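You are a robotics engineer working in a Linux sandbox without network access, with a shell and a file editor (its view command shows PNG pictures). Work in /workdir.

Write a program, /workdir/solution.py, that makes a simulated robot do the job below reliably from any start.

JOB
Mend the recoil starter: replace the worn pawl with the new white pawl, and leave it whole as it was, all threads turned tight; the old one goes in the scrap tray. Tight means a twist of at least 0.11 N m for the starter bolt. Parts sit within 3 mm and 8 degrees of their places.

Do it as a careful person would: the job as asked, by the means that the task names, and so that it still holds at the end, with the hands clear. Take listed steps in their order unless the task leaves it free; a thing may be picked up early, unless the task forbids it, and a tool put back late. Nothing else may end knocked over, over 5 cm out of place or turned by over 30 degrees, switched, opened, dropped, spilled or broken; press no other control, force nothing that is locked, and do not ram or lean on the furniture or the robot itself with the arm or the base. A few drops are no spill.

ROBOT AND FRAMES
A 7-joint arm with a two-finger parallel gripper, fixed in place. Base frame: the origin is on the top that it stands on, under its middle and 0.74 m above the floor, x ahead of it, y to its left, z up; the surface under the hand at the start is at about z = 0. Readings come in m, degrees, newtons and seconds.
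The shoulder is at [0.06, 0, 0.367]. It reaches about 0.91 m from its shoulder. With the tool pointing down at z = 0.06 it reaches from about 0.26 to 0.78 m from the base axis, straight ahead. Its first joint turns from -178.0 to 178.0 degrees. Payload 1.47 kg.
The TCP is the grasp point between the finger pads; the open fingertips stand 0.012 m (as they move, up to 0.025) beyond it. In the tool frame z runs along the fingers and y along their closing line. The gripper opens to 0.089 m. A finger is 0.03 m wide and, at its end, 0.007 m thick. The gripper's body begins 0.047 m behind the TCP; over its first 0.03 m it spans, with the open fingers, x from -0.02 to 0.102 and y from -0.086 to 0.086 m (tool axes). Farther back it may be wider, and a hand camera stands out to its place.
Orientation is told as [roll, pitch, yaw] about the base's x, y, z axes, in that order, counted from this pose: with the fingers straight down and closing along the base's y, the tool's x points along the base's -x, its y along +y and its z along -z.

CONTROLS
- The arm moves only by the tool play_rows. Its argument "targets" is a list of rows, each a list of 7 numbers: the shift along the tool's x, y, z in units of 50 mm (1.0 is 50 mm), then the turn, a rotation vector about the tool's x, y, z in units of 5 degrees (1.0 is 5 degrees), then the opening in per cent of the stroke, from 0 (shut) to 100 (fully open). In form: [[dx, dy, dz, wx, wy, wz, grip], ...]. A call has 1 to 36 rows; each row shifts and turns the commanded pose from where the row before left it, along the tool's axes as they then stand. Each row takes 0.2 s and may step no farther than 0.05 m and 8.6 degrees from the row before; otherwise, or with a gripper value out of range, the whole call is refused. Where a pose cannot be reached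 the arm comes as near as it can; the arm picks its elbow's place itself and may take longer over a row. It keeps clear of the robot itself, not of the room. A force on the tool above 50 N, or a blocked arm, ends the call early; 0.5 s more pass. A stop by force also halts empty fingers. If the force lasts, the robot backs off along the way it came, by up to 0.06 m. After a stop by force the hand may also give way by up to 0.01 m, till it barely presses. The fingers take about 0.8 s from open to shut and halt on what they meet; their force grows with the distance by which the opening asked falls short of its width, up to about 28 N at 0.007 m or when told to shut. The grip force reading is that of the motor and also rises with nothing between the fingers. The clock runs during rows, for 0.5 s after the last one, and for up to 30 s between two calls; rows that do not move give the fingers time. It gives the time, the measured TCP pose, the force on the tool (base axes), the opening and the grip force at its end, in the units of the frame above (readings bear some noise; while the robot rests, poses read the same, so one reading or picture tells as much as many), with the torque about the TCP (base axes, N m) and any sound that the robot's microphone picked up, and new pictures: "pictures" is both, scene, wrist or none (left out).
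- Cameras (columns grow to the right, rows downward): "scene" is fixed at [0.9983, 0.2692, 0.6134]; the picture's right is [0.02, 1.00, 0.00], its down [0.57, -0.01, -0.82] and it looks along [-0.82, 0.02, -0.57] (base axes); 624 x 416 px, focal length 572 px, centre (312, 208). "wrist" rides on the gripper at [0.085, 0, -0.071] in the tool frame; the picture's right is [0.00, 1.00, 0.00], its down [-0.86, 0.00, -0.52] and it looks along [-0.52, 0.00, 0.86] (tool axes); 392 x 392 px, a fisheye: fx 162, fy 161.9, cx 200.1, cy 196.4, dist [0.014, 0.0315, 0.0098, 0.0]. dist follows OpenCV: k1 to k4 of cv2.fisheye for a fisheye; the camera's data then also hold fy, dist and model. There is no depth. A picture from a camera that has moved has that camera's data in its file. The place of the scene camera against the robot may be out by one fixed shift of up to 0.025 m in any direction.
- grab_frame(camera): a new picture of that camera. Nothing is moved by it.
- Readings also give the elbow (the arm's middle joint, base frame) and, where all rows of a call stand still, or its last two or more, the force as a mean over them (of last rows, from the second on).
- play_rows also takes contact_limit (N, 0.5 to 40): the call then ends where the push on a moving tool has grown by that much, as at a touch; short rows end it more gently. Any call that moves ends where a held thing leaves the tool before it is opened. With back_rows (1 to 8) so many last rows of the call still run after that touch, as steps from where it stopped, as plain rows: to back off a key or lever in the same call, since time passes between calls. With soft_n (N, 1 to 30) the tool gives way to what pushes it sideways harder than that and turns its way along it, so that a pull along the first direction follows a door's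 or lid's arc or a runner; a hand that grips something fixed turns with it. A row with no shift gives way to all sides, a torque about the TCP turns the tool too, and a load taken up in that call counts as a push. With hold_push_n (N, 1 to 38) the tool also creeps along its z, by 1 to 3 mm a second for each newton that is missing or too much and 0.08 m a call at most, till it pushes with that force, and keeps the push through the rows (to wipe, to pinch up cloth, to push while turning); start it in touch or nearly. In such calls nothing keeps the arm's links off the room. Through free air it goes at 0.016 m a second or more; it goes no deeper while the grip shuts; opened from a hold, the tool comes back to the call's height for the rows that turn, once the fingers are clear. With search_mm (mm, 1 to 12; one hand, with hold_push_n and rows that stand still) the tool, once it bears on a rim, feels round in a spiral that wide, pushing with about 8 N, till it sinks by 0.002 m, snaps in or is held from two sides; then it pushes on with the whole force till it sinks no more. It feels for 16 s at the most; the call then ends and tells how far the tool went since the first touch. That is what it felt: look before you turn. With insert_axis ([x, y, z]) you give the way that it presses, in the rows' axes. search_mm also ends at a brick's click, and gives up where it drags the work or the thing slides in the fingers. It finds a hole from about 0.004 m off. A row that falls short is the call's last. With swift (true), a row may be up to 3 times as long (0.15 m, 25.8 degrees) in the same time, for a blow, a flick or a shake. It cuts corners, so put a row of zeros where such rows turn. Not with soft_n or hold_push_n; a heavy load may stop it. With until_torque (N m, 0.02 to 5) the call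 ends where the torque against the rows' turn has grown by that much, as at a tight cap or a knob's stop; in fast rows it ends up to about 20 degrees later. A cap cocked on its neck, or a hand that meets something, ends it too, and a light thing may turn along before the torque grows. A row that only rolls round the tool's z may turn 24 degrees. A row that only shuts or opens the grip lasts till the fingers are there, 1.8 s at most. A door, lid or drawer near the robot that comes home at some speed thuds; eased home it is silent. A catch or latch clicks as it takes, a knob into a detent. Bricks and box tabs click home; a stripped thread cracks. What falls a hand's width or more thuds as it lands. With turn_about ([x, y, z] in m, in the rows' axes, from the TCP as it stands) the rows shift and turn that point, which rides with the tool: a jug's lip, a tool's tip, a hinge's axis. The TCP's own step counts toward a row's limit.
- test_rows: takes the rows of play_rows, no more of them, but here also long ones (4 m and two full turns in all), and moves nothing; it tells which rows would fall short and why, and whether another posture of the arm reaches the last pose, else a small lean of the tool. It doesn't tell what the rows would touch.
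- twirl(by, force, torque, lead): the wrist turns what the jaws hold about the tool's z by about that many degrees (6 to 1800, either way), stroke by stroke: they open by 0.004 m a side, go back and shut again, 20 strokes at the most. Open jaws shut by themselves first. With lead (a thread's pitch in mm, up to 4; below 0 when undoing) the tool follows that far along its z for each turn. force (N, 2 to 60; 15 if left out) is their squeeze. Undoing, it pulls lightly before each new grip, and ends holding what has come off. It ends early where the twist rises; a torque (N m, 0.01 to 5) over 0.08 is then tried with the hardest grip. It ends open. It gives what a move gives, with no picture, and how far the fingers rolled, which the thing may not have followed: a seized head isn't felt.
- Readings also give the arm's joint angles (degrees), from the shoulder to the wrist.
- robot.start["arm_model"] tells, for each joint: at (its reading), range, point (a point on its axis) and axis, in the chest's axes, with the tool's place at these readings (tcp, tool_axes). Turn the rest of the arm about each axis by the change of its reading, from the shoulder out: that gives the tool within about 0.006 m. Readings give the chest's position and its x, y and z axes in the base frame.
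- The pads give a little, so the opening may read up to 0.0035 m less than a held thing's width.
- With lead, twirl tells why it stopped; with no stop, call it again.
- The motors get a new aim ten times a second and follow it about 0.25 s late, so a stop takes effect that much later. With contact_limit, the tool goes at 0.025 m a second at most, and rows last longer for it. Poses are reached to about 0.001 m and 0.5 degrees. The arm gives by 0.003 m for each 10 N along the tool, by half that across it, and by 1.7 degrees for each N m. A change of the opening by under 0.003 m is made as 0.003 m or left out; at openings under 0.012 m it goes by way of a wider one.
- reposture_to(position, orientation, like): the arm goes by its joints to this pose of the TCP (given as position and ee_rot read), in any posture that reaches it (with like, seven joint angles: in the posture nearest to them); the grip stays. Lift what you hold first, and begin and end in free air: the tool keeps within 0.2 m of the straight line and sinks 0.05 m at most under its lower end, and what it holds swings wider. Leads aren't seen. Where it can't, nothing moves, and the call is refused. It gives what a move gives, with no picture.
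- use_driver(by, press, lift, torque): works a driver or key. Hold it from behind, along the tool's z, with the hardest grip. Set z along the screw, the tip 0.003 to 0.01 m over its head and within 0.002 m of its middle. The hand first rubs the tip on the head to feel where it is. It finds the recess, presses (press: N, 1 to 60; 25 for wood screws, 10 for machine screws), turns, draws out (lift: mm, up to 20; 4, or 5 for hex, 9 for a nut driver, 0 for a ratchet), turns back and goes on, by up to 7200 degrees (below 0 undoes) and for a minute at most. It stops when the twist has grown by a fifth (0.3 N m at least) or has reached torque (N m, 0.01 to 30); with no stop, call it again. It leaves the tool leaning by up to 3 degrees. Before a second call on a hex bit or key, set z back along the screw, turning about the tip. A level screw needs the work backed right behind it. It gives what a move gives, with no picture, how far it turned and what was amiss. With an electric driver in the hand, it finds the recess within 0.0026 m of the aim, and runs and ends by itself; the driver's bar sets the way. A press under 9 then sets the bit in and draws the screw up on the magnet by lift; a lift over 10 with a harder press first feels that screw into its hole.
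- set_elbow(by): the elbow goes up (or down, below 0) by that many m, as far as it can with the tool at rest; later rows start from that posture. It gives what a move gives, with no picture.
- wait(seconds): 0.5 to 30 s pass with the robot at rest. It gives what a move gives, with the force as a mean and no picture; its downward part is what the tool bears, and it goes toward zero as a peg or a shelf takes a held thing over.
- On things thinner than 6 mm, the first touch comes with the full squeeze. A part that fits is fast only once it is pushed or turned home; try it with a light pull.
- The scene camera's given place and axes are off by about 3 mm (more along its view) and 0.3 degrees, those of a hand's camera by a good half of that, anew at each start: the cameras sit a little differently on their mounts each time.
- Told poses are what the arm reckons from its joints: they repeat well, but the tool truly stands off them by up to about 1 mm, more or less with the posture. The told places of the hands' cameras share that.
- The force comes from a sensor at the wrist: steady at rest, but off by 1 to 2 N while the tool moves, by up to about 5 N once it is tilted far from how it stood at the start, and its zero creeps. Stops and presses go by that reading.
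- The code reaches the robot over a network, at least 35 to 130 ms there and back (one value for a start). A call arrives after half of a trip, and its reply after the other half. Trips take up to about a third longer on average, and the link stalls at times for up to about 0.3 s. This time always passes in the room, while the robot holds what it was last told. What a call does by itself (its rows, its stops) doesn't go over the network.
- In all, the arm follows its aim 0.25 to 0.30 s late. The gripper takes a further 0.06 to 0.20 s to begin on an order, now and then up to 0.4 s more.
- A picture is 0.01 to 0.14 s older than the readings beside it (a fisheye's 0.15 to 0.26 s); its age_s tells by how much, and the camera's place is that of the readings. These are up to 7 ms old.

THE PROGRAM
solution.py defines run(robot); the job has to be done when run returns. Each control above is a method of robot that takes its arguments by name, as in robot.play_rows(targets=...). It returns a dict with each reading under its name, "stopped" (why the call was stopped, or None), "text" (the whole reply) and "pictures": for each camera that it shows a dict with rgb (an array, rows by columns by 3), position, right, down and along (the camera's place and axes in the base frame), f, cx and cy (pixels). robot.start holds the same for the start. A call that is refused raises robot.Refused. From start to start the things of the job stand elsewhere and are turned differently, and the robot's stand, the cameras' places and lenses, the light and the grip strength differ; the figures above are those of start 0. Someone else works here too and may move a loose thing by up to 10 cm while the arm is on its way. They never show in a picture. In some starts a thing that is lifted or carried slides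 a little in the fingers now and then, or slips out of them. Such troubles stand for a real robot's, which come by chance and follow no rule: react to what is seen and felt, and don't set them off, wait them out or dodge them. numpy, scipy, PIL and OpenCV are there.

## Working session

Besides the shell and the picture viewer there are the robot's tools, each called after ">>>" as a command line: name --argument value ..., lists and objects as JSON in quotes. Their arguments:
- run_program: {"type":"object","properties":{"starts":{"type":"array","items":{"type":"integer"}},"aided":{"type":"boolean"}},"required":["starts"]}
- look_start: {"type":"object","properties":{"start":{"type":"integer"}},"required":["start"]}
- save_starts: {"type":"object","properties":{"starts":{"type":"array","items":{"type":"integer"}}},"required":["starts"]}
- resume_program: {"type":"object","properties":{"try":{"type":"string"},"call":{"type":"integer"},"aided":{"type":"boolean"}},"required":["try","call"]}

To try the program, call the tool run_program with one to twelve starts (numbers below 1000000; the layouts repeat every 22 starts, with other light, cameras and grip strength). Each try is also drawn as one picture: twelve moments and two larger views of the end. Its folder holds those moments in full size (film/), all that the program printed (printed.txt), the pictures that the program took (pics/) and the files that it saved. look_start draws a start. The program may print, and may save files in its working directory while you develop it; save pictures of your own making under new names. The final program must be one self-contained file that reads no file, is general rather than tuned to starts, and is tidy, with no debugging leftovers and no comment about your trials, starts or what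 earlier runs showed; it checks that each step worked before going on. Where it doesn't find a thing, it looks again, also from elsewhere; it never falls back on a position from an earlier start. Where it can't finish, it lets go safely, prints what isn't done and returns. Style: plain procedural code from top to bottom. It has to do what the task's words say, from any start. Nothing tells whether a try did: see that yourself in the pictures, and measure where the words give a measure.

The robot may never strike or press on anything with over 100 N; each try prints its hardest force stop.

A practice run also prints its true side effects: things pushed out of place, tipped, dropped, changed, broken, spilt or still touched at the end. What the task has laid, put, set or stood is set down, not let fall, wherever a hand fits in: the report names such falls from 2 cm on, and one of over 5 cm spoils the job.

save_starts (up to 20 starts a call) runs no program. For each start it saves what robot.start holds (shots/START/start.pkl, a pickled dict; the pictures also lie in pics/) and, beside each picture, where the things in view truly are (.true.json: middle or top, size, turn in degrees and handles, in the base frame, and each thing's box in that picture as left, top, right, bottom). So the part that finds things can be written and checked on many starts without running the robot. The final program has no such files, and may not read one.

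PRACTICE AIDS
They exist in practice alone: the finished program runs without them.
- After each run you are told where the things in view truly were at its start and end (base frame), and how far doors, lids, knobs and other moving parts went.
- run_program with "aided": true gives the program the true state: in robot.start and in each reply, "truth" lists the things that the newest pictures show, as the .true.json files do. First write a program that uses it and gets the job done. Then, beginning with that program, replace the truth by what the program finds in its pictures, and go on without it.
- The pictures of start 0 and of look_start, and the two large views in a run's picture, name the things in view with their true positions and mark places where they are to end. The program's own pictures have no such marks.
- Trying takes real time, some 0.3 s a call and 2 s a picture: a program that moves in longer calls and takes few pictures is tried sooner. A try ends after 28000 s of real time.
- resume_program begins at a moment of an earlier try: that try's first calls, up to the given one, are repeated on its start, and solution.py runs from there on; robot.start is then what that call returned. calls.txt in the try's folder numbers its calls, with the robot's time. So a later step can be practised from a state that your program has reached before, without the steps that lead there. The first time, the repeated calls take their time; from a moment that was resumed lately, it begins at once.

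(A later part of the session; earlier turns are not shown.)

View /tmp/m.png

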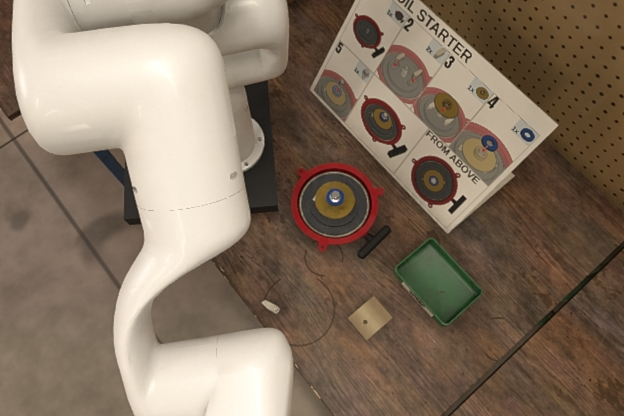

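```bash
cd /workdir && ls && wc -l src/*.py && cat src/p0*.py src/p1*.py
```

```text
ck
dev
info.py
keep
lg
lq
m.py
mk.sh
pics
runs
shots
solution.py
src
start0
   72 src/p0_head.py
  275 src/p1_core.py
  397 src/p2_vision.py
  398 src/p3_plan.py
  323 src/p4_hands.py
  288 src/p5_job.py
   81 src/p6_run.py
 1834 total
"""Mend the recoil starter: swap its worn pawl for the new white one and close it up again.

A pose of the hand is (x, y, z, heading, lean), in metres and degrees.  The heading is the
way the hand camera sticks out; a positive lean points the fingers that way, camera up.
The closing line of the fingers is always level.  The pose of a thing is (x, y, z, heading,
roll); the roll tips it about its own y.  All state lives in the dict `job`.
"""
import cv2
import numpy as np
from scipy import ndimage
from scipy.optimize import least_squares
from scipy.spatial.transform import Rotation

UP = np.array([0.0, 0.0, 1.0])

# The robot.
SHOULDER = np.array([0.06, 0.0, 0.367])
UPPER_ARM, FOREARM = (0.293, 0.0525), (0.3425, 0.0775)   # length along the link, sideways offset
WRIST_BACK, WRIST_SIDE = 0.247, 0.076
FOLDED = 0.152                                           # a wrist nearer than this to the shoulder cramps the arm
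STROKE = 0.089
FINGER_HALF = 0.015
GIVE = np.array([0.00015, 0.00015, 0.0003])              # m per N, tool axes
CAMERA = np.array([0.085, 0.0, -0.071])                  # the hand camera, tool frame
STAND = np.array([(0.135, 0.21, 0.1), (-0.135, 0.21, 0.1), (-0.135, -0.13, 0.1), (0.135, -0.13, 0.1)])
STAND_POST = (-0.1, 0.165)
LOW_LEAN = 65.0                                          # the flattest that the hand comes down to the bench

# The starter: origin under its post, x toward the pull handle.
RIM_TOP, RIM_OUTER, RIM_INNER = 0.030, 0.084, 0.0723
LUG_ANGLES, LUG_CIRCLE, LUG_RADIUS, LUG_HOLE = (60, 180, 300), 0.092, 0.008, 0.003
HANDLE_OUT = 0.112
REEL_TOP, POST_TOP, PEG_OUT = 0.0314, 0.061, 0.029
RINGS = [(RIM_INNER, RIM_TOP), (0.066, 0.024), (0.058, 0.024), (0.0495, REEL_TOP), (0.04, REEL_TOP),
         (0.0105, 0.044), (0.007, POST_TOP)]             # radius and height, from the rim in to the post
PLATE_RADIUS, HUB_WIDTH, WASHER_WIDTH, WASHER_THICK = 0.038, 0.024, 0.033, 0.005
BOLT_SHANK, BOLT_HEAD, PITCH = 0.022, 0.012, 0.00125     # the bolt's origin is under its flange
BOLT_THICK, BOLT_FLATS, BOLT_FLANGE = 0.008, 0.014, 0.021
SWING = 240.0                                            # one stroke of the wrist
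TWIST, LEAST_TWIST = 0.16, 0.13                          # N m to tighten to, and what will do if the fingers give no more
PRESS = 15.0                                             # N on the bolt that keep the starter from turning with it
THREAD = 0.0078                                          # how far the bolt rises before it is free
# For the parts on the post: the height of their seat, their width in the fingers, the fingertips' height above the seat.
SEATS = {"bolt": 0.062, "washer": 0.057, "plate": 0.044}
GRIPS = {"bolt": (BOLT_FLATS, 0.005), "washer": (WASHER_WIDTH, 0.0), "plate": (HUB_WIDTH, 0.0048)}
FACETS = {"washer": 30.0, "plate": 45.0}                 # headings this far apart give the same, firmest grip

# A pawl: origin in the middle of its body, y toward the tip, x toward the bent side, the peg along -z.
PAWL_LENGTH, PAWL_WIDTH, PAWL_THICK = 0.036, 0.012, 0.012
WORN_LENGTH = 0.034                                      # a worn tip makes a pawl feel shorter
PAWL_CORNERS = [(0.005, 0.005), (0.001, 0.018), (-0.006, 0.014)]
PEG_END, PEG_RADIUS = np.array([0.0, -0.012, -0.0155]), 0.0035

BLOCK_TOP, BLOCK_HOLE, HOLE_DEPTH = 0.016, np.array([0.0, -0.012, 0.016]), 0.011

# Mixes of red, green and blue in which each thing stands out bright; of several, the darkest counts.
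TINTS = {"starter": (1, -1, 0), "tray": (-1, 1, 0), "block": (0.2, 1, -0.4), "pawl": (-0.3, 0.3, 1),
         "washer": (-1, 0, 1), "plate": (-0.3, 1.3, -1), "worn pawl": (0.3, 1, -1.5),
         "bolt": ((-0.7, 0.3, 1), (1.3, 0, -0.7), (1.6, -1, 0))}
# The least contrast and the least share of fitting outline for a thing to count as seen.
SURE = {"starter": (0.4, 0.5), "tray": (0.22, 0.4), "block": (0.15, 0.55), "pawl": (0.3, 0.62),
        "washer": (0.3, 0.5), "plate": (0.2, 0.5), "worn pawl": (0.15, 0.5), "bolt": (0.17, 0.56)}
# Which parts of a thing's pose can be seen, and the turn after which it looks alike.
FREE = {name: (0, 1) if name in ("washer", "plate") else (0, 1, 3) for name in SURE}
ALIKE = {"starter": 120, "tray": 180, "block": 360, "washer": 0.01, "plate": 0.01}
LYING = {"pawl": 0.006, "worn pawl": 0.006, "bolt": 0.01}   # height of the origin of a thing that lies on the bench
BOLT_LIES = 71.0                                         # the roll of a bolt that lies on its flange and its tip
SURVEY_HEIGHT, MAP_CELL = 0.31, 0.004
OVER_ALL = 0.105                                         # below this height the hand comes down slowly
FEEL, WARY = 0.0015, 0.003                               # m a row toward a touch that is expected, or only possible
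LEAFLET_LEAN = 30.0


class Trouble(Exception):
    """A step did not work out."""


# ---------------------------------------------------------------- geometry

def wrap(angle, period=360.0):
    return (angle + period / 2) % period - period / 2


def turn(axis, angle):
    return Rotation.from_euler(axis, angle, degrees=True).as_matrix()


def toward(heading):
    a = np.radians(heading)
    return np.stack([np.cos(a), np.sin(a), 0 * a], -1)


def unit(v):
    return v / (np.linalg.norm(v, axis=-1, keepdims=True) + 1e-12)


def at_height(place, z):
    return np.array([place[0], place[1], z])


def bearing(place):
    """Direction of a place as seen from the arm's first joint."""
    place = np.asarray(place)
    return np.degrees(np.arctan2(place[..., 1] - SHOULDER[1], place[..., 0] - SHOULDER[0]))


def stretch(place):
    """Level distance of a place from the arm's first joint."""
    return np.linalg.norm(place[..., :2] - SHOULDER[:2], axis=-1)


def hand_axes(heading, lean):
    angles = np.stack(np.broadcast_arrays(heading, -np.asarray(lean), 180.0), -1)
    return turn("ZYX", angles)


def tip_reach(width):
    """How far the fingertips stand beyond the TCP at an opening."""
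    return float(np.interp(width, [0, 0.008, 0.018, 0.031, 0.045, 0.067, 0.089],
                           [0.0245, 0.025, 0.0253, 0.0249, 0.0237, 0.0197, 0.0122]))


def pose_for(place, point, heading, lean=0.0):
    """The pose that brings `point` (tool frame) to `place`."""
    return np.r_[np.asarray(place) - hand_axes(heading, lean) @ point, heading, lean]


def raised(pose, dz):
    return pose + [0, 0, dz, 0, 0]


# ---------------------------------------------------------------- reach and clearance

def postures(job, poses):
    """Best arm posture for each pose: joint angles, cost (inf if out of reach), wrist, elbow."""
    def angle(a, b, about):
        return np.degrees(np.arctan2(np.sum(np.cross(a, b) * about, -1), np.sum(a * b, -1)))

    poses = np.atleast_2d(poses)
    axes = hand_axes(poses[:, 3], poses[:, 4])
    q7 = np.tile(np.arange(-165.0, 166.0, 7.5), 2)
    branch = np.repeat([1.0, -1.0], len(q7) // 2)[:, None]
    z = axes[:, None, :, 2]
    x6 = np.einsum("nij,kj->nki", axes, toward(-q7))
    wrist = poses[:, None, :3] - WRIST_BACK * z - WRIST_SIDE * x6
    a6 = np.cross(x6, z)
    span = np.linalg.norm(wrist - SHOULDER, axis=-1, keepdims=True)
    out = (wrist - SHOULDER) / span
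    upper, fore = np.hypot(*UPPER_ARM), np.hypot(*FOREARM)
    with np.errstate(invalid="ignore", divide="ignore"):
        along = (span ** 2 + upper ** 2 - fore ** 2) / (2 * span)
        aside = np.sqrt(upper ** 2 - along ** 2)
        slope3 = np.arctan2(aside, along) + np.arctan2(UPPER_ARM[1], UPPER_ARM[0])
        slope5 = np.arctan2(-aside, span - along) - np.arctan2(FOREARM[1], FOREARM[0])
        share = np.sum(a6 * out, -1, keepdims=True)
        rest = unit(a6 - share * out)
        c = -share / np.tan(slope5) / np.sqrt(1 - share ** 2)
        side = c * rest + branch * np.sqrt(1 - c ** 2) * np.cross(out, rest)
        a3 = np.cos(slope3) * out + np.sin(slope3) * side
        a5 = np.cos(slope5) * out + np.sin(slope5) * side
        a4 = np.cross(side, out)
        a2 = unit(np.cross(UP, a3))
        a2 *= np.sign(np.sum(a2 * a4, -1, keepdims=True))
        q = np.stack([np.degrees(np.arctan2(-a2[..., 0], a2[..., 1])), angle(UP, a3, a2), angle(a2, a4, a3),
                      np.degrees(slope3 - slope5)[..., 0], angle(a4, a6, a5), angle(a5, z, a6),
                      np.broadcast_to(q7, span.shape[:2])], -1)
        elbow = SHOULDER + along * out + aside * side
        low, high = job["limits"].T
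        margin = np.minimum(q - low, high - q)
        margin[..., 3] = np.minimum(margin[..., 3] + 6, q[..., 3] - 30)
        margin[..., 5] = np.minimum(margin[..., 5], q[..., 5] + 5)
        cost = (np.sum((np.maximum(25 - margin, 0) / 20) ** 2, -1) + 3 * a4[..., 2] ** 2
                + 0.3 * (q[..., 6] / 150) ** 2 + 0.5 * (q[..., 4] / 90) ** 2
                + (np.maximum(FOLDED - span.min(1), 0) / 0.008) ** 2)
        good = (margin.min(-1) > 6) & (side[..., 2] > 0.4) & (abs(a4[..., 2]) < 0.6) & (q[..., 1] > -42)
    good &= (abs(wrap(poses[:, 3] - bearing(poses))) < 156)[:, None]
    cost = np.where(good, cost, np.inf)
    best = np.arange(len(poses)), np.argmin(cost, 1)
    return q[best], cost[best], wrist[best], elbow[best]


# ---------------------------------------------------------------- moving

def note(job, reply):
    job["reply"] = reply
    job["place"] = np.array(reply["position"], float)
    job["axes"] = turn("xyz", reply["ee_rot"]) @ np.diag([-1.0, 1.0, -1.0])
    job["force"] = reply["contact_force"] - job["no force"]
    job["width"] = reply["width"]
    return reply


def pose_now(job):
    """The pose that the arm was last told to hold."""
    axes = job["aim_axes"]
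    heading = np.degrees(np.arctan2(axes[0, 1], -axes[1, 1]))
    return np.r_[job["aim"], heading, np.degrees(np.arctan2(axes[2, 0], -axes[2, 2]))]


def holding(job):
    """Whether the fingers still stand as wide as the thing that they took."""
    return bool(job["held"]) and job["width"] > job["held width"] - 0.004


def play(job, poses, **options):
    """One row for each pose.  Returns why the arm stopped early, or None."""
    level_hand(job)
    for first in range(0, len(poses), 36):
        part = np.array(poses[first:first + 36])
        places = np.vstack([job["aim"], part[:, :3]])
        axes = np.concatenate([job["aim_axes"][None], hand_axes(part[:, 3], part[:, 4])])
        back = axes[:-1].transpose(0, 2, 1)
        shifts = np.einsum("nij,nj->ni", back, np.diff(places, axis=0))
        turns = Rotation.from_matrix(back @ axes[1:]).as_rotvec(degrees=True)
        rows = np.c_[shifts / 0.05, turns / 5, np.full(len(part), 100 * job["opening"] / STROKE)]
        stopped = note(job, job["robot"].play_rows(targets=np.round(rows, 6).tolist(), **options))["stopped"]
        track_aim(job, places, axes, stopped)
        if job["held"] and not holding(job):
            raise Trouble(f"the {job['held'][0]} slipped from the fingers")
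        if stopped:
            return stopped
        if np.linalg.norm(job["aim"] - places[-1]) > 0.01 or abs(job["axes"] - axes[-1]).max() > 0.06:
            raise Trouble("a place is out of reach")
    return None


def level_hand(job):
    """Take out the sideways tilt that an arm at the end of its reach may be left with."""
    axes = hand_axes(*pose_now(job)[3:])
    tilt = Rotation.from_matrix(job["aim_axes"].T @ axes).as_rotvec(degrees=True)
    if np.linalg.norm(tilt) > 2:
        count = int(np.linalg.norm(tilt) / 8) + 1
        row = [0, 0, 0, *(tilt / count / 5).tolist(), 100 * job["opening"] / STROKE]
        note(job, job["robot"].play_rows(targets=[row] * count))
        job["aim_axes"] = axes


def track_aim(job, places, axes, stopped):
    """Follow the commanded pose: readings scatter around it, so they only nudge the estimate."""
    seen = job["place"] - job["axes"] @ (GIVE * (job["force"] @ job["axes"]))
    aim, aim_axes = places[-1], axes[-1]
    if stopped:
        share = np.linspace(0, 1, 100)[:, None, None]
        way = (places[:-1] + share * np.diff(places, axis=0)).reshape(-1, 3)
        aim = way[np.argmin(np.linalg.norm(way - seen, axis=1))]
    moved = np.ptp(places, axis=0).max() > 0.001
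    job["aim"] = aim + (seen - aim) * np.where(abs(seen - aim) > 0.0018, 1.0, 0.15 * moved)
    off = Rotation.from_matrix(aim_axes.T @ job["axes"]).as_rotvec(degrees=True)
    turned = abs(axes - axes[0]).max() > 0.05
    off *= np.where(abs(off) > 1.2, 1.0, 0.15 * turned)
    job["aim_axes"] = aim_axes @ Rotation.from_rotvec(off, degrees=True).as_matrix()


def leg(start, end, step, swing):
    """Poses from start to end; long legs curve around the robot, and the wrist stays in range."""
    end = np.array(end, float)
    a, b = bearing(start), bearing(end)
    end[3] = start[3] + wrap(end[3] - start[3])
    if abs(end[3] - start[3] - (b - a)) > 20:
        end[3] = start[3] + (b - a) + wrap(end[3] - b) - wrap(start[3] - a)
    near, far = stretch(start), stretch(end)
    length = np.linalg.norm([far - near, np.radians(b - a) * max(near, far), end[2] - start[2]])
    count = int(np.ceil(max(length / step, np.hypot(*(end - start)[3:]) / swing, 1)))
    share = np.arange(1, count + 1) / count
    poses = start + share[:, None] * (end - start)
    if length > 0.06:
        poses[:, :2] = SHOULDER[:2] + (near + share * (far - near))[:, None] * toward(a + share * (b - a))[:, :2]
    return list(poses)


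def go(job, *stations, step=0.03, swing=8.0, rest=0, **options):
    poses = [pose_now(job)]
    for station in stations:
        poses += leg(poses[-1], station, step, swing)
    return play(job, poses[1:] + poses[-1:] * rest, **options)


def feel_down(job, depth):
    """Sink by up to `depth`.  True if something was met."""
    stopped = go(job, raised(pose_now(job), -depth), step=FEEL, contact_limit=3)
    if stopped and "blocked" in stopped:
        raise Trouble("the arm cannot come down here")
    return bool(stopped)


def set_opening(job, width):
    job["opening"] = min(width, STROKE)
    note(job, job["robot"].play_rows(targets=[[0, 0, 0, 0, 0, 0, 100 * job["opening"] / STROKE]]))


def spin(job, angle, sink=0.0, pace=20.0, push=0.0, **options):
    """Roll the upright hand clockwise, sinking a little and pushing lightly.  Returns why it stopped early, or None."""
    count, grip = int(np.ceil(abs(angle) / pace)), 100 * job["opening"] / STROKE
    rows = [[0, 0, sink / count / 0.05, 0, 0, angle / count / 5, grip]] * count
    if push:
        down, up = ([[0, 0, sign * push * GIVE[2] / 3 / 0.05, 0, 0, 0, grip]] * 3 for sign in (1, -1))
        rows = down + rows + up
    stopped = note(job, job["robot"].play_rows(targets=rows, **options))["stopped"]
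    job["aim"] = job["place"] if stopped else job["aim"] - sink * UP
    if stopped:
        turned = Rotation.from_matrix(job["aim_axes"].T @ job["axes"]).as_rotvec(degrees=True)[2]
        angle = angle / 2 + wrap(turned - angle / 2)
    job["aim_axes"] = job["aim_axes"] @ turn("z", angle)
    return stopped


def bear_down(job, push):
    """Shift the aim slowly till the hand pushes down with about that force."""
    for _ in range(3):
        missing = push - job["force"][2]
        if abs(missing) > 2.5:
            go(job, raised(pose_now(job), -GIVE[2] * missing), step=0.0004 if missing > 0 else 0.001, rest=3)


def reposture(job, pose, angles):
    """Go to a pose by the joints, in the posture nearest to those angles, if the arm can."""
    axes = hand_axes(*pose[3:])
    orientation = Rotation.from_matrix(axes @ np.diag([-1.0, 1.0, -1.0])).as_euler("xyz", degrees=True)
    try:
        note(job, job["robot"].reposture_to(position=pose[:3].tolist(), orientation=orientation.tolist(), like=angles.tolist()))
    except job["robot"].Refused:
        return
    track_aim(job, pose[None, :3], axes[None], None)


def square_up(job):
    """The arm lets its elbow sink and, when folded, its shoulder twist toward the wrist.  Undo both, the tool at rest."""
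    _, cost, _, elbow = postures(job, pose_now(job))
    missing = elbow[0, 2] - job["reply"]["elbow"][2]
    if np.isfinite(cost[0]) and missing > 0.025:
        note(job, job["robot"].set_elbow(by=float(missing)))
    angles, most = np.array(job["reply"]["joint angles"]), 80
    while angles[3] > 155 and 25 < abs(angles[2]) <= most:
        reposture(job, pose_now(job), angles + np.sign(angles[2]) * np.array([25, 0, -25, 0, 0, 0, 0]))
        angles, most = np.array(job["reply"]["joint angles"]), abs(angles[2]) - 5


def begin(robot):
    job = {"robot": robot, "opening": STROKE, "mount": np.zeros(6), "things": {}, "held": None,
           "no force": np.zeros(3), "tried": [], "side": 0, "bolt stands": False, "flats": 0.0, "turned": {},
           "stations": [], "last seen": {}, "view turn": 0, "strictness": 0.8,
           "seated": {"bolt", "washer", "plate", "worn pawl", "good pawl"},
           "limits": np.array(robot.start["arm_model"]["range"]),
           "fixed": np.vstack([edge_points(STAND, 0.02)] + [disc(0.03, z, at=STAND_POST)[::4] for z in (0.2, 0.3, 0.4)])}
    note(job, robot.start)
    job["aim"], job["aim_axes"] = job["place"], job["axes"]
    return job
```

```bash
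cd /workdir && cat src/p3*.py
```

```text
# ---------------------------------------------------------------- keeping clear

def edge_points(corners, spacing):
    """Points along the top outline of a convex piece."""
    hull = cv2.convexHull(np.float32(corners[:, :2]))[:, 0]
    hull = np.vstack([hull, hull[:1]])
    way = np.r_[0, np.cumsum(np.linalg.norm(np.diff(hull, axis=0), axis=1))]
    at = np.linspace(0, way[-1], int(way[-1] / spacing) + 4)
    return np.c_[np.interp(at, way, hull[:, 0]), np.interp(at, way, hull[:, 1]), np.full(len(at), corners[:, 2].max())]


def seat(job, name):
    """The pose of a part in its place on the starter.  The worn pawl's side is 0 or 180 degrees from the handle."""
    starter = job["things"]["starter"]
    if name in SEATS:
        return raised(starter, SEATS[name])
    reel = starter + [0, 0, 0, job["side"] + 180 * (name == "good pawl"), 0]
    return np.r_[placed(reel, [PEG_OUT, -PEG_END[1], REEL_TOP + PAWL_THICK / 2]), reel[3:]]


def obstacles(job, without=()):
    """Points on all that the hand must not touch."""
    extras = {"starter": [box(0.013, 0.042, 0.03) + [HANDLE_OUT, 0, 0]] + [disc(*ring) for ring in RINGS],
              "block": [box(0.013, 0.016, BLOCK_TOP)], "plate": [disc(0.025, 0.003), disc(HUB_WIDTH / 2, 0.013)]}
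    points, things = [job["fixed"]], dict(job["things"])
    things.update({name: seat(job, name) for name in job["seated"] if "starter" in things})
    for name, pose in things.items():
        if name not in without:
            points += [edge_points(placed(pose, piece), 0.006) for piece in shape_of(name)[0] + extras.get(name, [])]
    return np.vstack(points)


def clearance(job, poses, width, without=()):
    """For each pose, how far the hand and its load are from anything else."""
    tip, half = tip_reach(width), width / 2
    boxes = [((-FINGER_HALF, 0, tip - 0.02), (FINGER_HALF, half + 0.008, tip)),
             ((-FINGER_HALF, 0, tip - 0.05), (FINGER_HALF, half + 0.018, tip - 0.016)),
             ((-0.02, 0, -0.05), (0.02, half + 0.042, tip - 0.04)),
             ((-0.025, 0, -0.1), (0.03, 0.086, -0.047)),
             ((0, 0, -0.15), (0.105, 0.035, -0.047)),
             ((-0.045, 0, -0.3), (0.05, 0.06, -0.09))]
    if job["held"]:
        load = np.vstack(shape_of(job["held"][0])[0]) @ job["held"][2].T + job["held"][1]
        load[:, 1] = abs(load[:, 1])
        boxes.append((load.min(0) * [1, 0, 1], load.max(0)))
    low, high = np.array(boxes).transpose(1, 0, 2)
    points, gaps = obstacles(job, without), []
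    for pose in np.atleast_2d(poses):
        axes = hand_axes(*pose[3:])
        own = (points - pose[:3]) @ axes
        own[:, 1] = abs(own[:, 1])
        own = own[(abs(own[:, 0]) < 0.16) & (own[:, 1] < 0.14), None]
        outside = np.maximum(low - own, own - high)
        gap = np.linalg.norm(np.maximum(outside, 0), axis=-1) + np.minimum(outside.max(-1), 0)
        gap[:, 3:6] -= 0.008
        bench = pose[2] + np.minimum(low[3:6] * axes[2], high[3:6] * axes[2]).sum(1).min()
        gaps.append(min(gap.min(initial=0.05), bench - 0.006))
    return np.array(gaps)


def easiest(job, plans, width, without=(), extra=0.0):
    """Index of the plan (one pose or several) that is best in reach and clearest.  The elbow needs room to wander."""
    plans = np.array(plans).reshape(len(plans), -1, 5)
    _, cost, wrists, elbows = postures(job, plans.reshape(-1, 5))
    cost = cost.reshape(plans.shape[:2]).sum(1) + extra
    best, least = None, np.inf
    for index in np.argsort(cost):
        if cost[index] >= least:
            break
        wrist, elbow = (np.linalg.norm(joints.reshape(len(plans), -1, 1, 3)[index] - job["fixed"], axis=-1).min()
                        for joints in (wrists, elbows))
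        gap = min(clearance(job, plans[index], np.broadcast_to(width, len(plans))[index], without).min(), wrist - 0.08)
        total = (cost[index] + 6 * max(1 - gap / 0.012, 0) ** 2 + 8000 * max(0.0015 - gap, 0)
                 + 20 * max(0.14 - wrist, 0) + 60 * max(0.27 - elbow, 0))
        if total < least:
            best, least = index, total
    if best is None:
        raise Trouble("a place is out of reach")
    return best


def eased(pose):
    """The pose, drawn back from the near or the far end of the arm's reach."""
    return pose + np.r_[(np.clip(stretch(pose), 0.24, 0.68) - stretch(pose)) * toward(bearing(pose)), 0, 0]


def righted(pose):
    """Where a leaning hand can come upright."""
    return eased(pose) * [1, 1, 1, 1, 0] if abs(pose[4]) > 3 else pose


def cross(job, pose):
    """Up, across at the lowest clear height, and down to the pose.  The hand goes across upright if it can.

    With its wrist straight the arm may stray from its way, so it then rises higher.
    """
    start, ways = pose_now(job), []
    unsteady = abs(job["reply"]["joint angles"][5]) < 8 and np.linalg.norm(pose[:2] - start[:2]) > 0.06
    for z in np.arange(np.clip(max(start[2], pose[2]), 0.13 if unsteady else 0.04, 0.16), 0.37, 0.01):
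        way = [np.r_[end[:2], max(z, end[2]), end[3:]] for end in (start, righted(start), righted(pose), pose)]
        wanted = np.isfinite(postures(job, way[1:3])[1]) & (abs(wrap(pose[3] - start[3])) > 15)
        way = [station for station, kept in zip(way, (True, *wanted, True)) if kept]
        path = [step for a, b in zip(way, way[1:]) for step in leg(a, b, 0.02, 8)]
        ways.append((clearance(job, path, job["width"]).min(), way))
        if ways[-1][0] > 0.01:
            break
    way = [start] + max(ways, key=lambda way: way[0])[1]
    way.append(np.r_[pose[:2], np.clip(OVER_ALL, pose[2], way[-1][2]), pose[3:]])
    corners = [b for a, b in zip(way, way[1:]) if abs(b - a).max() > 0.001 for _ in range(2)]
    stopped = go(job, *corners, way[-1], rest=1)
    if not stopped and way[-1][2] > pose[2]:
        stopped = go(job, pose, step=WARY, contact_limit=8)
    if stopped:
        raise Trouble("the arm was stopped on its way: " + stopped)
    square_up(job)
    job["no force"] = job["no force"] + job["force"]
    if np.linalg.norm(job["place"] - pose[:3]) > 0.004:
        raise Trouble("a place is out of reach")


def unwind(job, pose):
    """Joints one and three may wind up against each other.  Undo that near a pose, where the upper arm is nearly upright."""
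    way, facing = bearing(pose), np.clip(wrap(pose[3] - bearing(pose)), -90, 90)
    poses = np.array([np.r_[at_height(SHOULDER + out * toward(way + aside), 0.18), way + aside + facing, 0]
                      for aside in (0, -20, 20, -40, 40) for out in np.arange(0.3, 0.5, 0.01)])
    angles = np.nan_to_num(postures(job, poses)[0])
    best = easiest(job, poses, STROKE, extra=abs(angles[:, 1] - 4) / 4 + abs(angles[:, 2]) / 30 + abs(wrap(bearing(poses) - way)) / 40
                   + 200 * (0.05 - clearance(job, poses, STROKE)))
    try:
        cross(job, poses[best])
    except Trouble:
        if job["place"][2] < 0.13:
            raise
    reposture(job, poses[best], angles[best])


def travel(job, pose):
    """Go to a pose.  Unwind the arm first if it needs that, and again if it winds up on the way; with a load, only where it is folded."""
    def wound_up():
        angles = job["reply"]["joint angles"]
        return abs(angles[2]) > 80 and "leaflet" in job and (angles[3] > 165 or not job["held"])

    if wound_up():
        unwind(job, pose)
    cross(job, pose)
    if wound_up():
        unwind(job, pose)
        cross(job, pose)


def free_places(job, radius, spacing):
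    """Places on the bare bench with that much room around them."""
    room = ndimage.distance_transform_edt(job["bare"]) * MAP_CELL
    stride = round(spacing / MAP_CELL)
    places = job["grid"][::stride, ::stride][room[::stride, ::stride] > radius]
    gaps = np.linalg.norm(places[:, None, :2] - obstacles(job)[:, :2], axis=-1).min(1)
    return places[gaps > radius]


def edge_risk(job, places):
    """How much less a place is liked because a part dropped there might go over the edge of the bench."""
    return 50 * np.maximum(0.13 - on_grid(job["grid"], job["inland"], places), 0)


def stances(place, leans=(0,)):
    """Headings all round, with leans, for working at a place."""
    return [(bearing(place) + heading, lean) for lean in leans for heading in range(-150, 151, 15)]


# ---------------------------------------------------------------- looking

def viewpoint(job, place, heading=None, height=0.17):
    """The pose of the hand that holds the camera straight above a place."""
    heading = pose_now(job)[3] - bearing(job["aim"]) + bearing(place) if heading is None else heading
    poses = np.array([pose_for(at_height(place, height + more), CAMERA, *stance)
                      for more in (0, 0.04, 0.1) for stance in stances(place, (0, -15, -30, 15))])
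    extra = abs(wrap(poses[:, 3] - heading)) / 120 + abs(poses[:, 4]) / 25 + 20 * poses[:, 2]
    return poses[easiest(job, poses, job["width"], extra=extra)]


def look_down_on(job, place, heading=None, height=0.17):
    travel(job, viewpoint(job, place, heading, height))
    return hand_picture(job)


def in_reach(job, place):
    """Whether a place is on the bench and the hand camera can get above it."""
    try:
        return on_grid(job["grid"], job["bench"], place)[0] and clearance(job, viewpoint(job, place), job["width"])[0] > 0.005
    except Trouble:
        return False


def other_part(job, name, pose):
    """Whether a small part that might be taken for this one is known to be there."""
    others = [seat(job, other) for other in job["seated"] if "pawl" in other and other != name]
    others += [place for other, place in job["things"].items() if other in LYING and other != name]
    return name in LYING and any(np.linalg.norm(pose[:2] - other[:2]) < 0.014 for other in others)


def on_bench(job, name, found):
    """The marks that lie on the bench and not within another thing."""
    def possible(pose):
        around = pose[:3] + disc(abs(shape_of(name)[0][0][:, :2]).max() + 0.03, 0)
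        taken = any(cv2.pointPolygonTest(cv2.convexHull(np.float32(placed(place, shape_of(other)[0][0])[:, :2])),
                                         tuple(pose[:2]), True) > -0.002
                    for other, place in job["things"].items() if other in ("starter", "tray", "block") and other != name)
        bench = on_grid(job["grid"], job["bench"], np.vstack([pose[:3], around]))
        return bench[0] and bench.mean() > 0.3 and not taken and not other_part(job, name, pose)
    return [mark for mark in found if possible(mark[1])]


def recognise(job, name, pictures, middle, half):
    """The pose of a thing on the bench near `middle`, or None."""
    found = on_bench(job, name, marks(pictures, name, middle, half, LYING.get(name, 0)))
    pose, share = best_fit(pictures, name, [mark for mark in found[:4] if mark[0] > SURE[name][0]])
    return pose if share > SURE[name][1] else None


def look_for(job, name, lead, heading):
    """Look down on the place of a lead, then on the thing itself if it lies off to one side.  Gives its pose or None."""
    pose = None
    for _ in range(3):
        picture = look_down_on(job, lead, heading, {"starter": 0.21, "tray": 0.24}.get(name, 0.17))
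        pose = recognise(job, name, [picture], lead, 0.14)
        if pose is None:
            break
        job["things"][name] = pose
        if np.linalg.norm(pose[:2] - lead[:2]) < 0.02:
            break
        lead = pose
    return pose


def find(job, name, heading=None, look=look_for):
    """Look at a thing from above: where it last was, else wherever something like it shows."""
    leads = [job["things"][name]] if name in job["things"] else []
    for aside in (0, 60, -60, None):
        for index, lead in enumerate(leads):
            if all(np.linalg.norm(lead[:2] - other[:2]) > 0.04 for other in leads[:index]) and in_reach(job, lead):
                pose = look(job, name, lead, heading)
                if pose is not None:
                    return pose
        if aside is None:
            raise Trouble(f"the {name} is not to be seen")
        views = job["survey"]
        if leads or aside:
            views = [high_pictures(job, facing)[0] for facing in aside + wound(job) * np.array([45, -45])]
            heading = bearing(job["middle"]) - 1.5 * aside
        found = [on_bench(job, name, marks(pictures, name, job["middle"], 0.55, LYING.get(name, 0)))[:2]
                 for pictures in (views, [scene_picture(job)])]
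        leads = [pose for _, pose in sorted(found[0] + found[1], key=lambda mark: -mark[0])]


def hover(job, name, pose_by):
    """Go to a pose that hangs on where a thing is, and look again from there.  Gives the thing's pose."""
    for doubt in (0.95, 0.8, 0.65, 0.5):
        old = job["things"][name]
        travel(job, pose_by())
        picture = hand_picture(job)
        guess = np.r_[old[:3], starter_turn([picture], old), 0] if name == "starter" else old
        pose, share = fit_shape([picture], name, guess, FREE[name] + (2,) * (name == "starter"))
        seen = share > doubt * SURE[name][1]
        pose = pose if seen else find(job, name)
        pose[3] = old[3] + wrap(pose[3] - old[3], 180 if name == "block" and job["bolt stands"] else ALIKE[name])
        job["things"][name] = pose
        if seen and np.linalg.norm(pose[:2] - old[:2]) < 0.004:
            return pose
    raise Trouble(f"the {name} is not where it seems to be")


def look_around(job, name, spot, heading=None):
    """The pose of a part near a spot, at any height and however tipped, from three views; or None."""
    for _ in range(3):
        job["view turn"] += 40
        places = [spot[:3] + 0.045 * toward(job["view turn"] + angle) for angle in (0, 120, 240)]
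        pictures = [look_down_on(job, place, heading, 0.2) for place in places if in_reach(job, place)]
        pose, share = spot_fallen(job, name, pictures, spot) if len(pictures) > 1 else (None, 0)
        if share < 0.62 * SURE[name][1]:
            break
        if np.linalg.norm(pose[:2] - spot[:2]) < 0.045 and share > job["strictness"] * SURE[name][1]:
            job["things"][name], job["strictness"] = pose, 0.8
            return pose
        spot = pose
    return None


def locate(job, name):
    """Find a part that got away: near where it was, on the starter, in the tray, farther around, or anywhere."""
    things = job["things"]
    last = job["last seen"][name] = things.pop(name, job["last seen"].get(name, things["starter"]))
    for spot in [last, things["starter"], things["tray"], *(last[:3] + 0.16 * toward(np.arange(0.0, 360.0, 60)))]:
        if look_around(job, name, spot) is not None:
            return things[name]
    try:
        return find(job, name, look=look_around)
    except Trouble:
        job["strictness"] -= 0.06
        raise


def spot_fallen(job, name, pictures, middle):
    """The likeliest pose of a fallen part near `middle`, and its share."""
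    found = [mark for z in np.arange(0, 0.07, 0.015) for mark in marks(pictures, name, middle, 0.13, z + LYING.get(name, 0))
             if on_grid(job["grid"], job["bench"], mark[1])[0] and not other_part(job, name, mark[1])]
    found.sort(key=lambda mark: -mark[0])
    found = [mark for index, mark in enumerate(found)
             if sum(np.linalg.norm(mark[1][:2] - other[1][:2]) < 0.015 for other in found[:index]) < 2]
    fits = [best_fit(pictures, name, [mark], fallen=True) for mark in found[:14]]
    fits = [(pose, share) for pose, share in fits if pose[2] > LYING.get(name, 0) - 0.004
            and not other_part(job, name, pose) and (name != "bolt" or 0 <= pose[4] < 125)]
    return max(fits, key=lambda fit: fit[1], default=(None, 0.0))


def high_pictures(job, facing, shifts=((0, 0),)):
    """Hand pictures from high above the work."""
    middle = job["middle"]
    place = SHOULDER + toward(bearing(middle)) * np.clip(stretch(middle), 0.35, 0.55)
    pictures = []
    for shift in shifts:
        travel(job, np.r_[place[:2] + shift, SURVEY_HEIGHT, bearing(middle) + facing, 0])
        pictures.append(hand_picture(job))
    return pictures


def wound(job):
    """To which side the wrist is wound: 1 or -1."""
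    return 1 if wrap(pose_now(job)[3] - bearing(job["aim"])) > 0 else -1


def first_look(job):
    """The rough middle of the work: between the starter and the tray."""
    go(job, np.r_[job["aim"][:2], max(job["aim"][2], SURVEY_HEIGHT), pose_now(job)[3], 0], rest=2)
    if abs(wrap(pose_now(job)[3] - bearing(job["aim"]))) > 150:
        spin(job, -70 * np.sign(job["reply"]["joint angles"][6]), pace=10.0)   # only the joint tells which way the wrist is wound
    square_up(job)
    for facing in (90, 0, -90, None):
        pictures = [scene_picture(job), hand_picture(job)]
        best = [max([mark for picture in pictures for mark in marks([picture], name, SHOULDER, 0.75)],
                    key=lambda mark: mark[0], default=(0, None)) for name in ("starter", "tray")]
        if best[0][0] > SURE["starter"][0]:
            near = best[1][0] > SURE["tray"][0] and np.linalg.norm(best[1][1][:2] - best[0][1][:2]) < 0.55
            return (best[0][1] + best[int(near)][1])[:3] / 2
        if facing is not None:
            travel(job, np.r_[job["aim"], bearing(job["aim"]) + facing, 0])
    raise Trouble("the starter is not to be seen")


def learn_mount(job):
    """Learn how the hand camera truly sits, from four views of the starter that have to agree."""
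    for _ in range(3):
        starter, views = job["things"]["starter"], []
        place = SHOULDER + toward(bearing(starter)) * max(stretch(starter), 0.24)
        side = wound(job)
        for facing, z in ((120, 0.15), (40, 0.1), (-40, 0.15), (-120, 0.1)):
            travel(job, np.r_[place[:2], z, bearing(starter) + side * facing, 0])
            views.append(hand_picture(job))
        starter = best_fit(views[-2:], "starter", marks(views[-2:], "starter", starter, 0.14)[:1])[0]
        if starter is None:
            break
        job["things"]["starter"] = starter
        starter, share = fit_shape(views, "starter", np.r_[starter, np.zeros(6)], (0, 1, 3, *range(5, 11)))
        if share > 0.7:
            job["things"]["starter"], job["mount"] = starter[:5], starter[5:]
            return
    raise Trouble("the views of the starter do not agree")


def survey(job):
    """Find the things, the free bench and the leaflet."""
    job["middle"] = first_look(job)
    pictures, high, side = [], np.zeros((0, 3)), wound(job)
    for facing in (45, -45, -120, 120, 0):
        pictures += high_pictures(job, side * facing, ((0, 0), (0.05, 0), (0, 0.05)))
        high = np.vstack([high, high_points(pictures[-3:])])
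        starter, share = best_fit(pictures[-1:], "starter", marks(pictures[-3:], "starter", job["middle"], 0.4)[:1])
        face, back = leaflet_face(high, starter) if share > 0.3 else ([], None)
        if facing != 45 and len(face) > 40:
            break
    if len(face) < 12:
        raise Trouble("the starter and its leaflet are not to be seen")
    job["grid"] = level_grid(at_height(job["middle"], 0), 0.65, MAP_CELL)
    job["bare"] = bare_bench(pictures, job["grid"], starter)
    board, job["leaflet"] = leaning_board(face, back, job["grid"], job["bare"])
    job["fixed"] = np.vstack([job["fixed"], board])
    top = cv2.fillConvexPoly(np.uint8(job["bare"]), cv2.convexHull(np.int32(np.argwhere(job["bare"].T))), 1) > 0
    in_front = job["grid"] @ job["leaflet"][:3] + job["leaflet"][3] < 0
    stand = np.all((job["grid"] > STAND.min(0))[..., :2] & (job["grid"] < STAND.max(0))[..., :2], -1)
    job["bench"] = ((top | ~mosaic(pictures, job["grid"])[1]) & in_front | ndimage.binary_fill_holes(job["bare"])) & ~stand
    job["inland"] = ndimage.distance_transform_edt(top) * MAP_CELL
    job["things"]["starter"] = starter
    learn_mount(job)
    job["survey"] = [remounted(picture, job["mount"]) for picture in pictures]
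    for name in ("tray", "block"):
        pose = recognise(job, name, job["survey"], job["middle"], 0.55)
        job["things"][name] = find(job, name) if pose is None else pose
```

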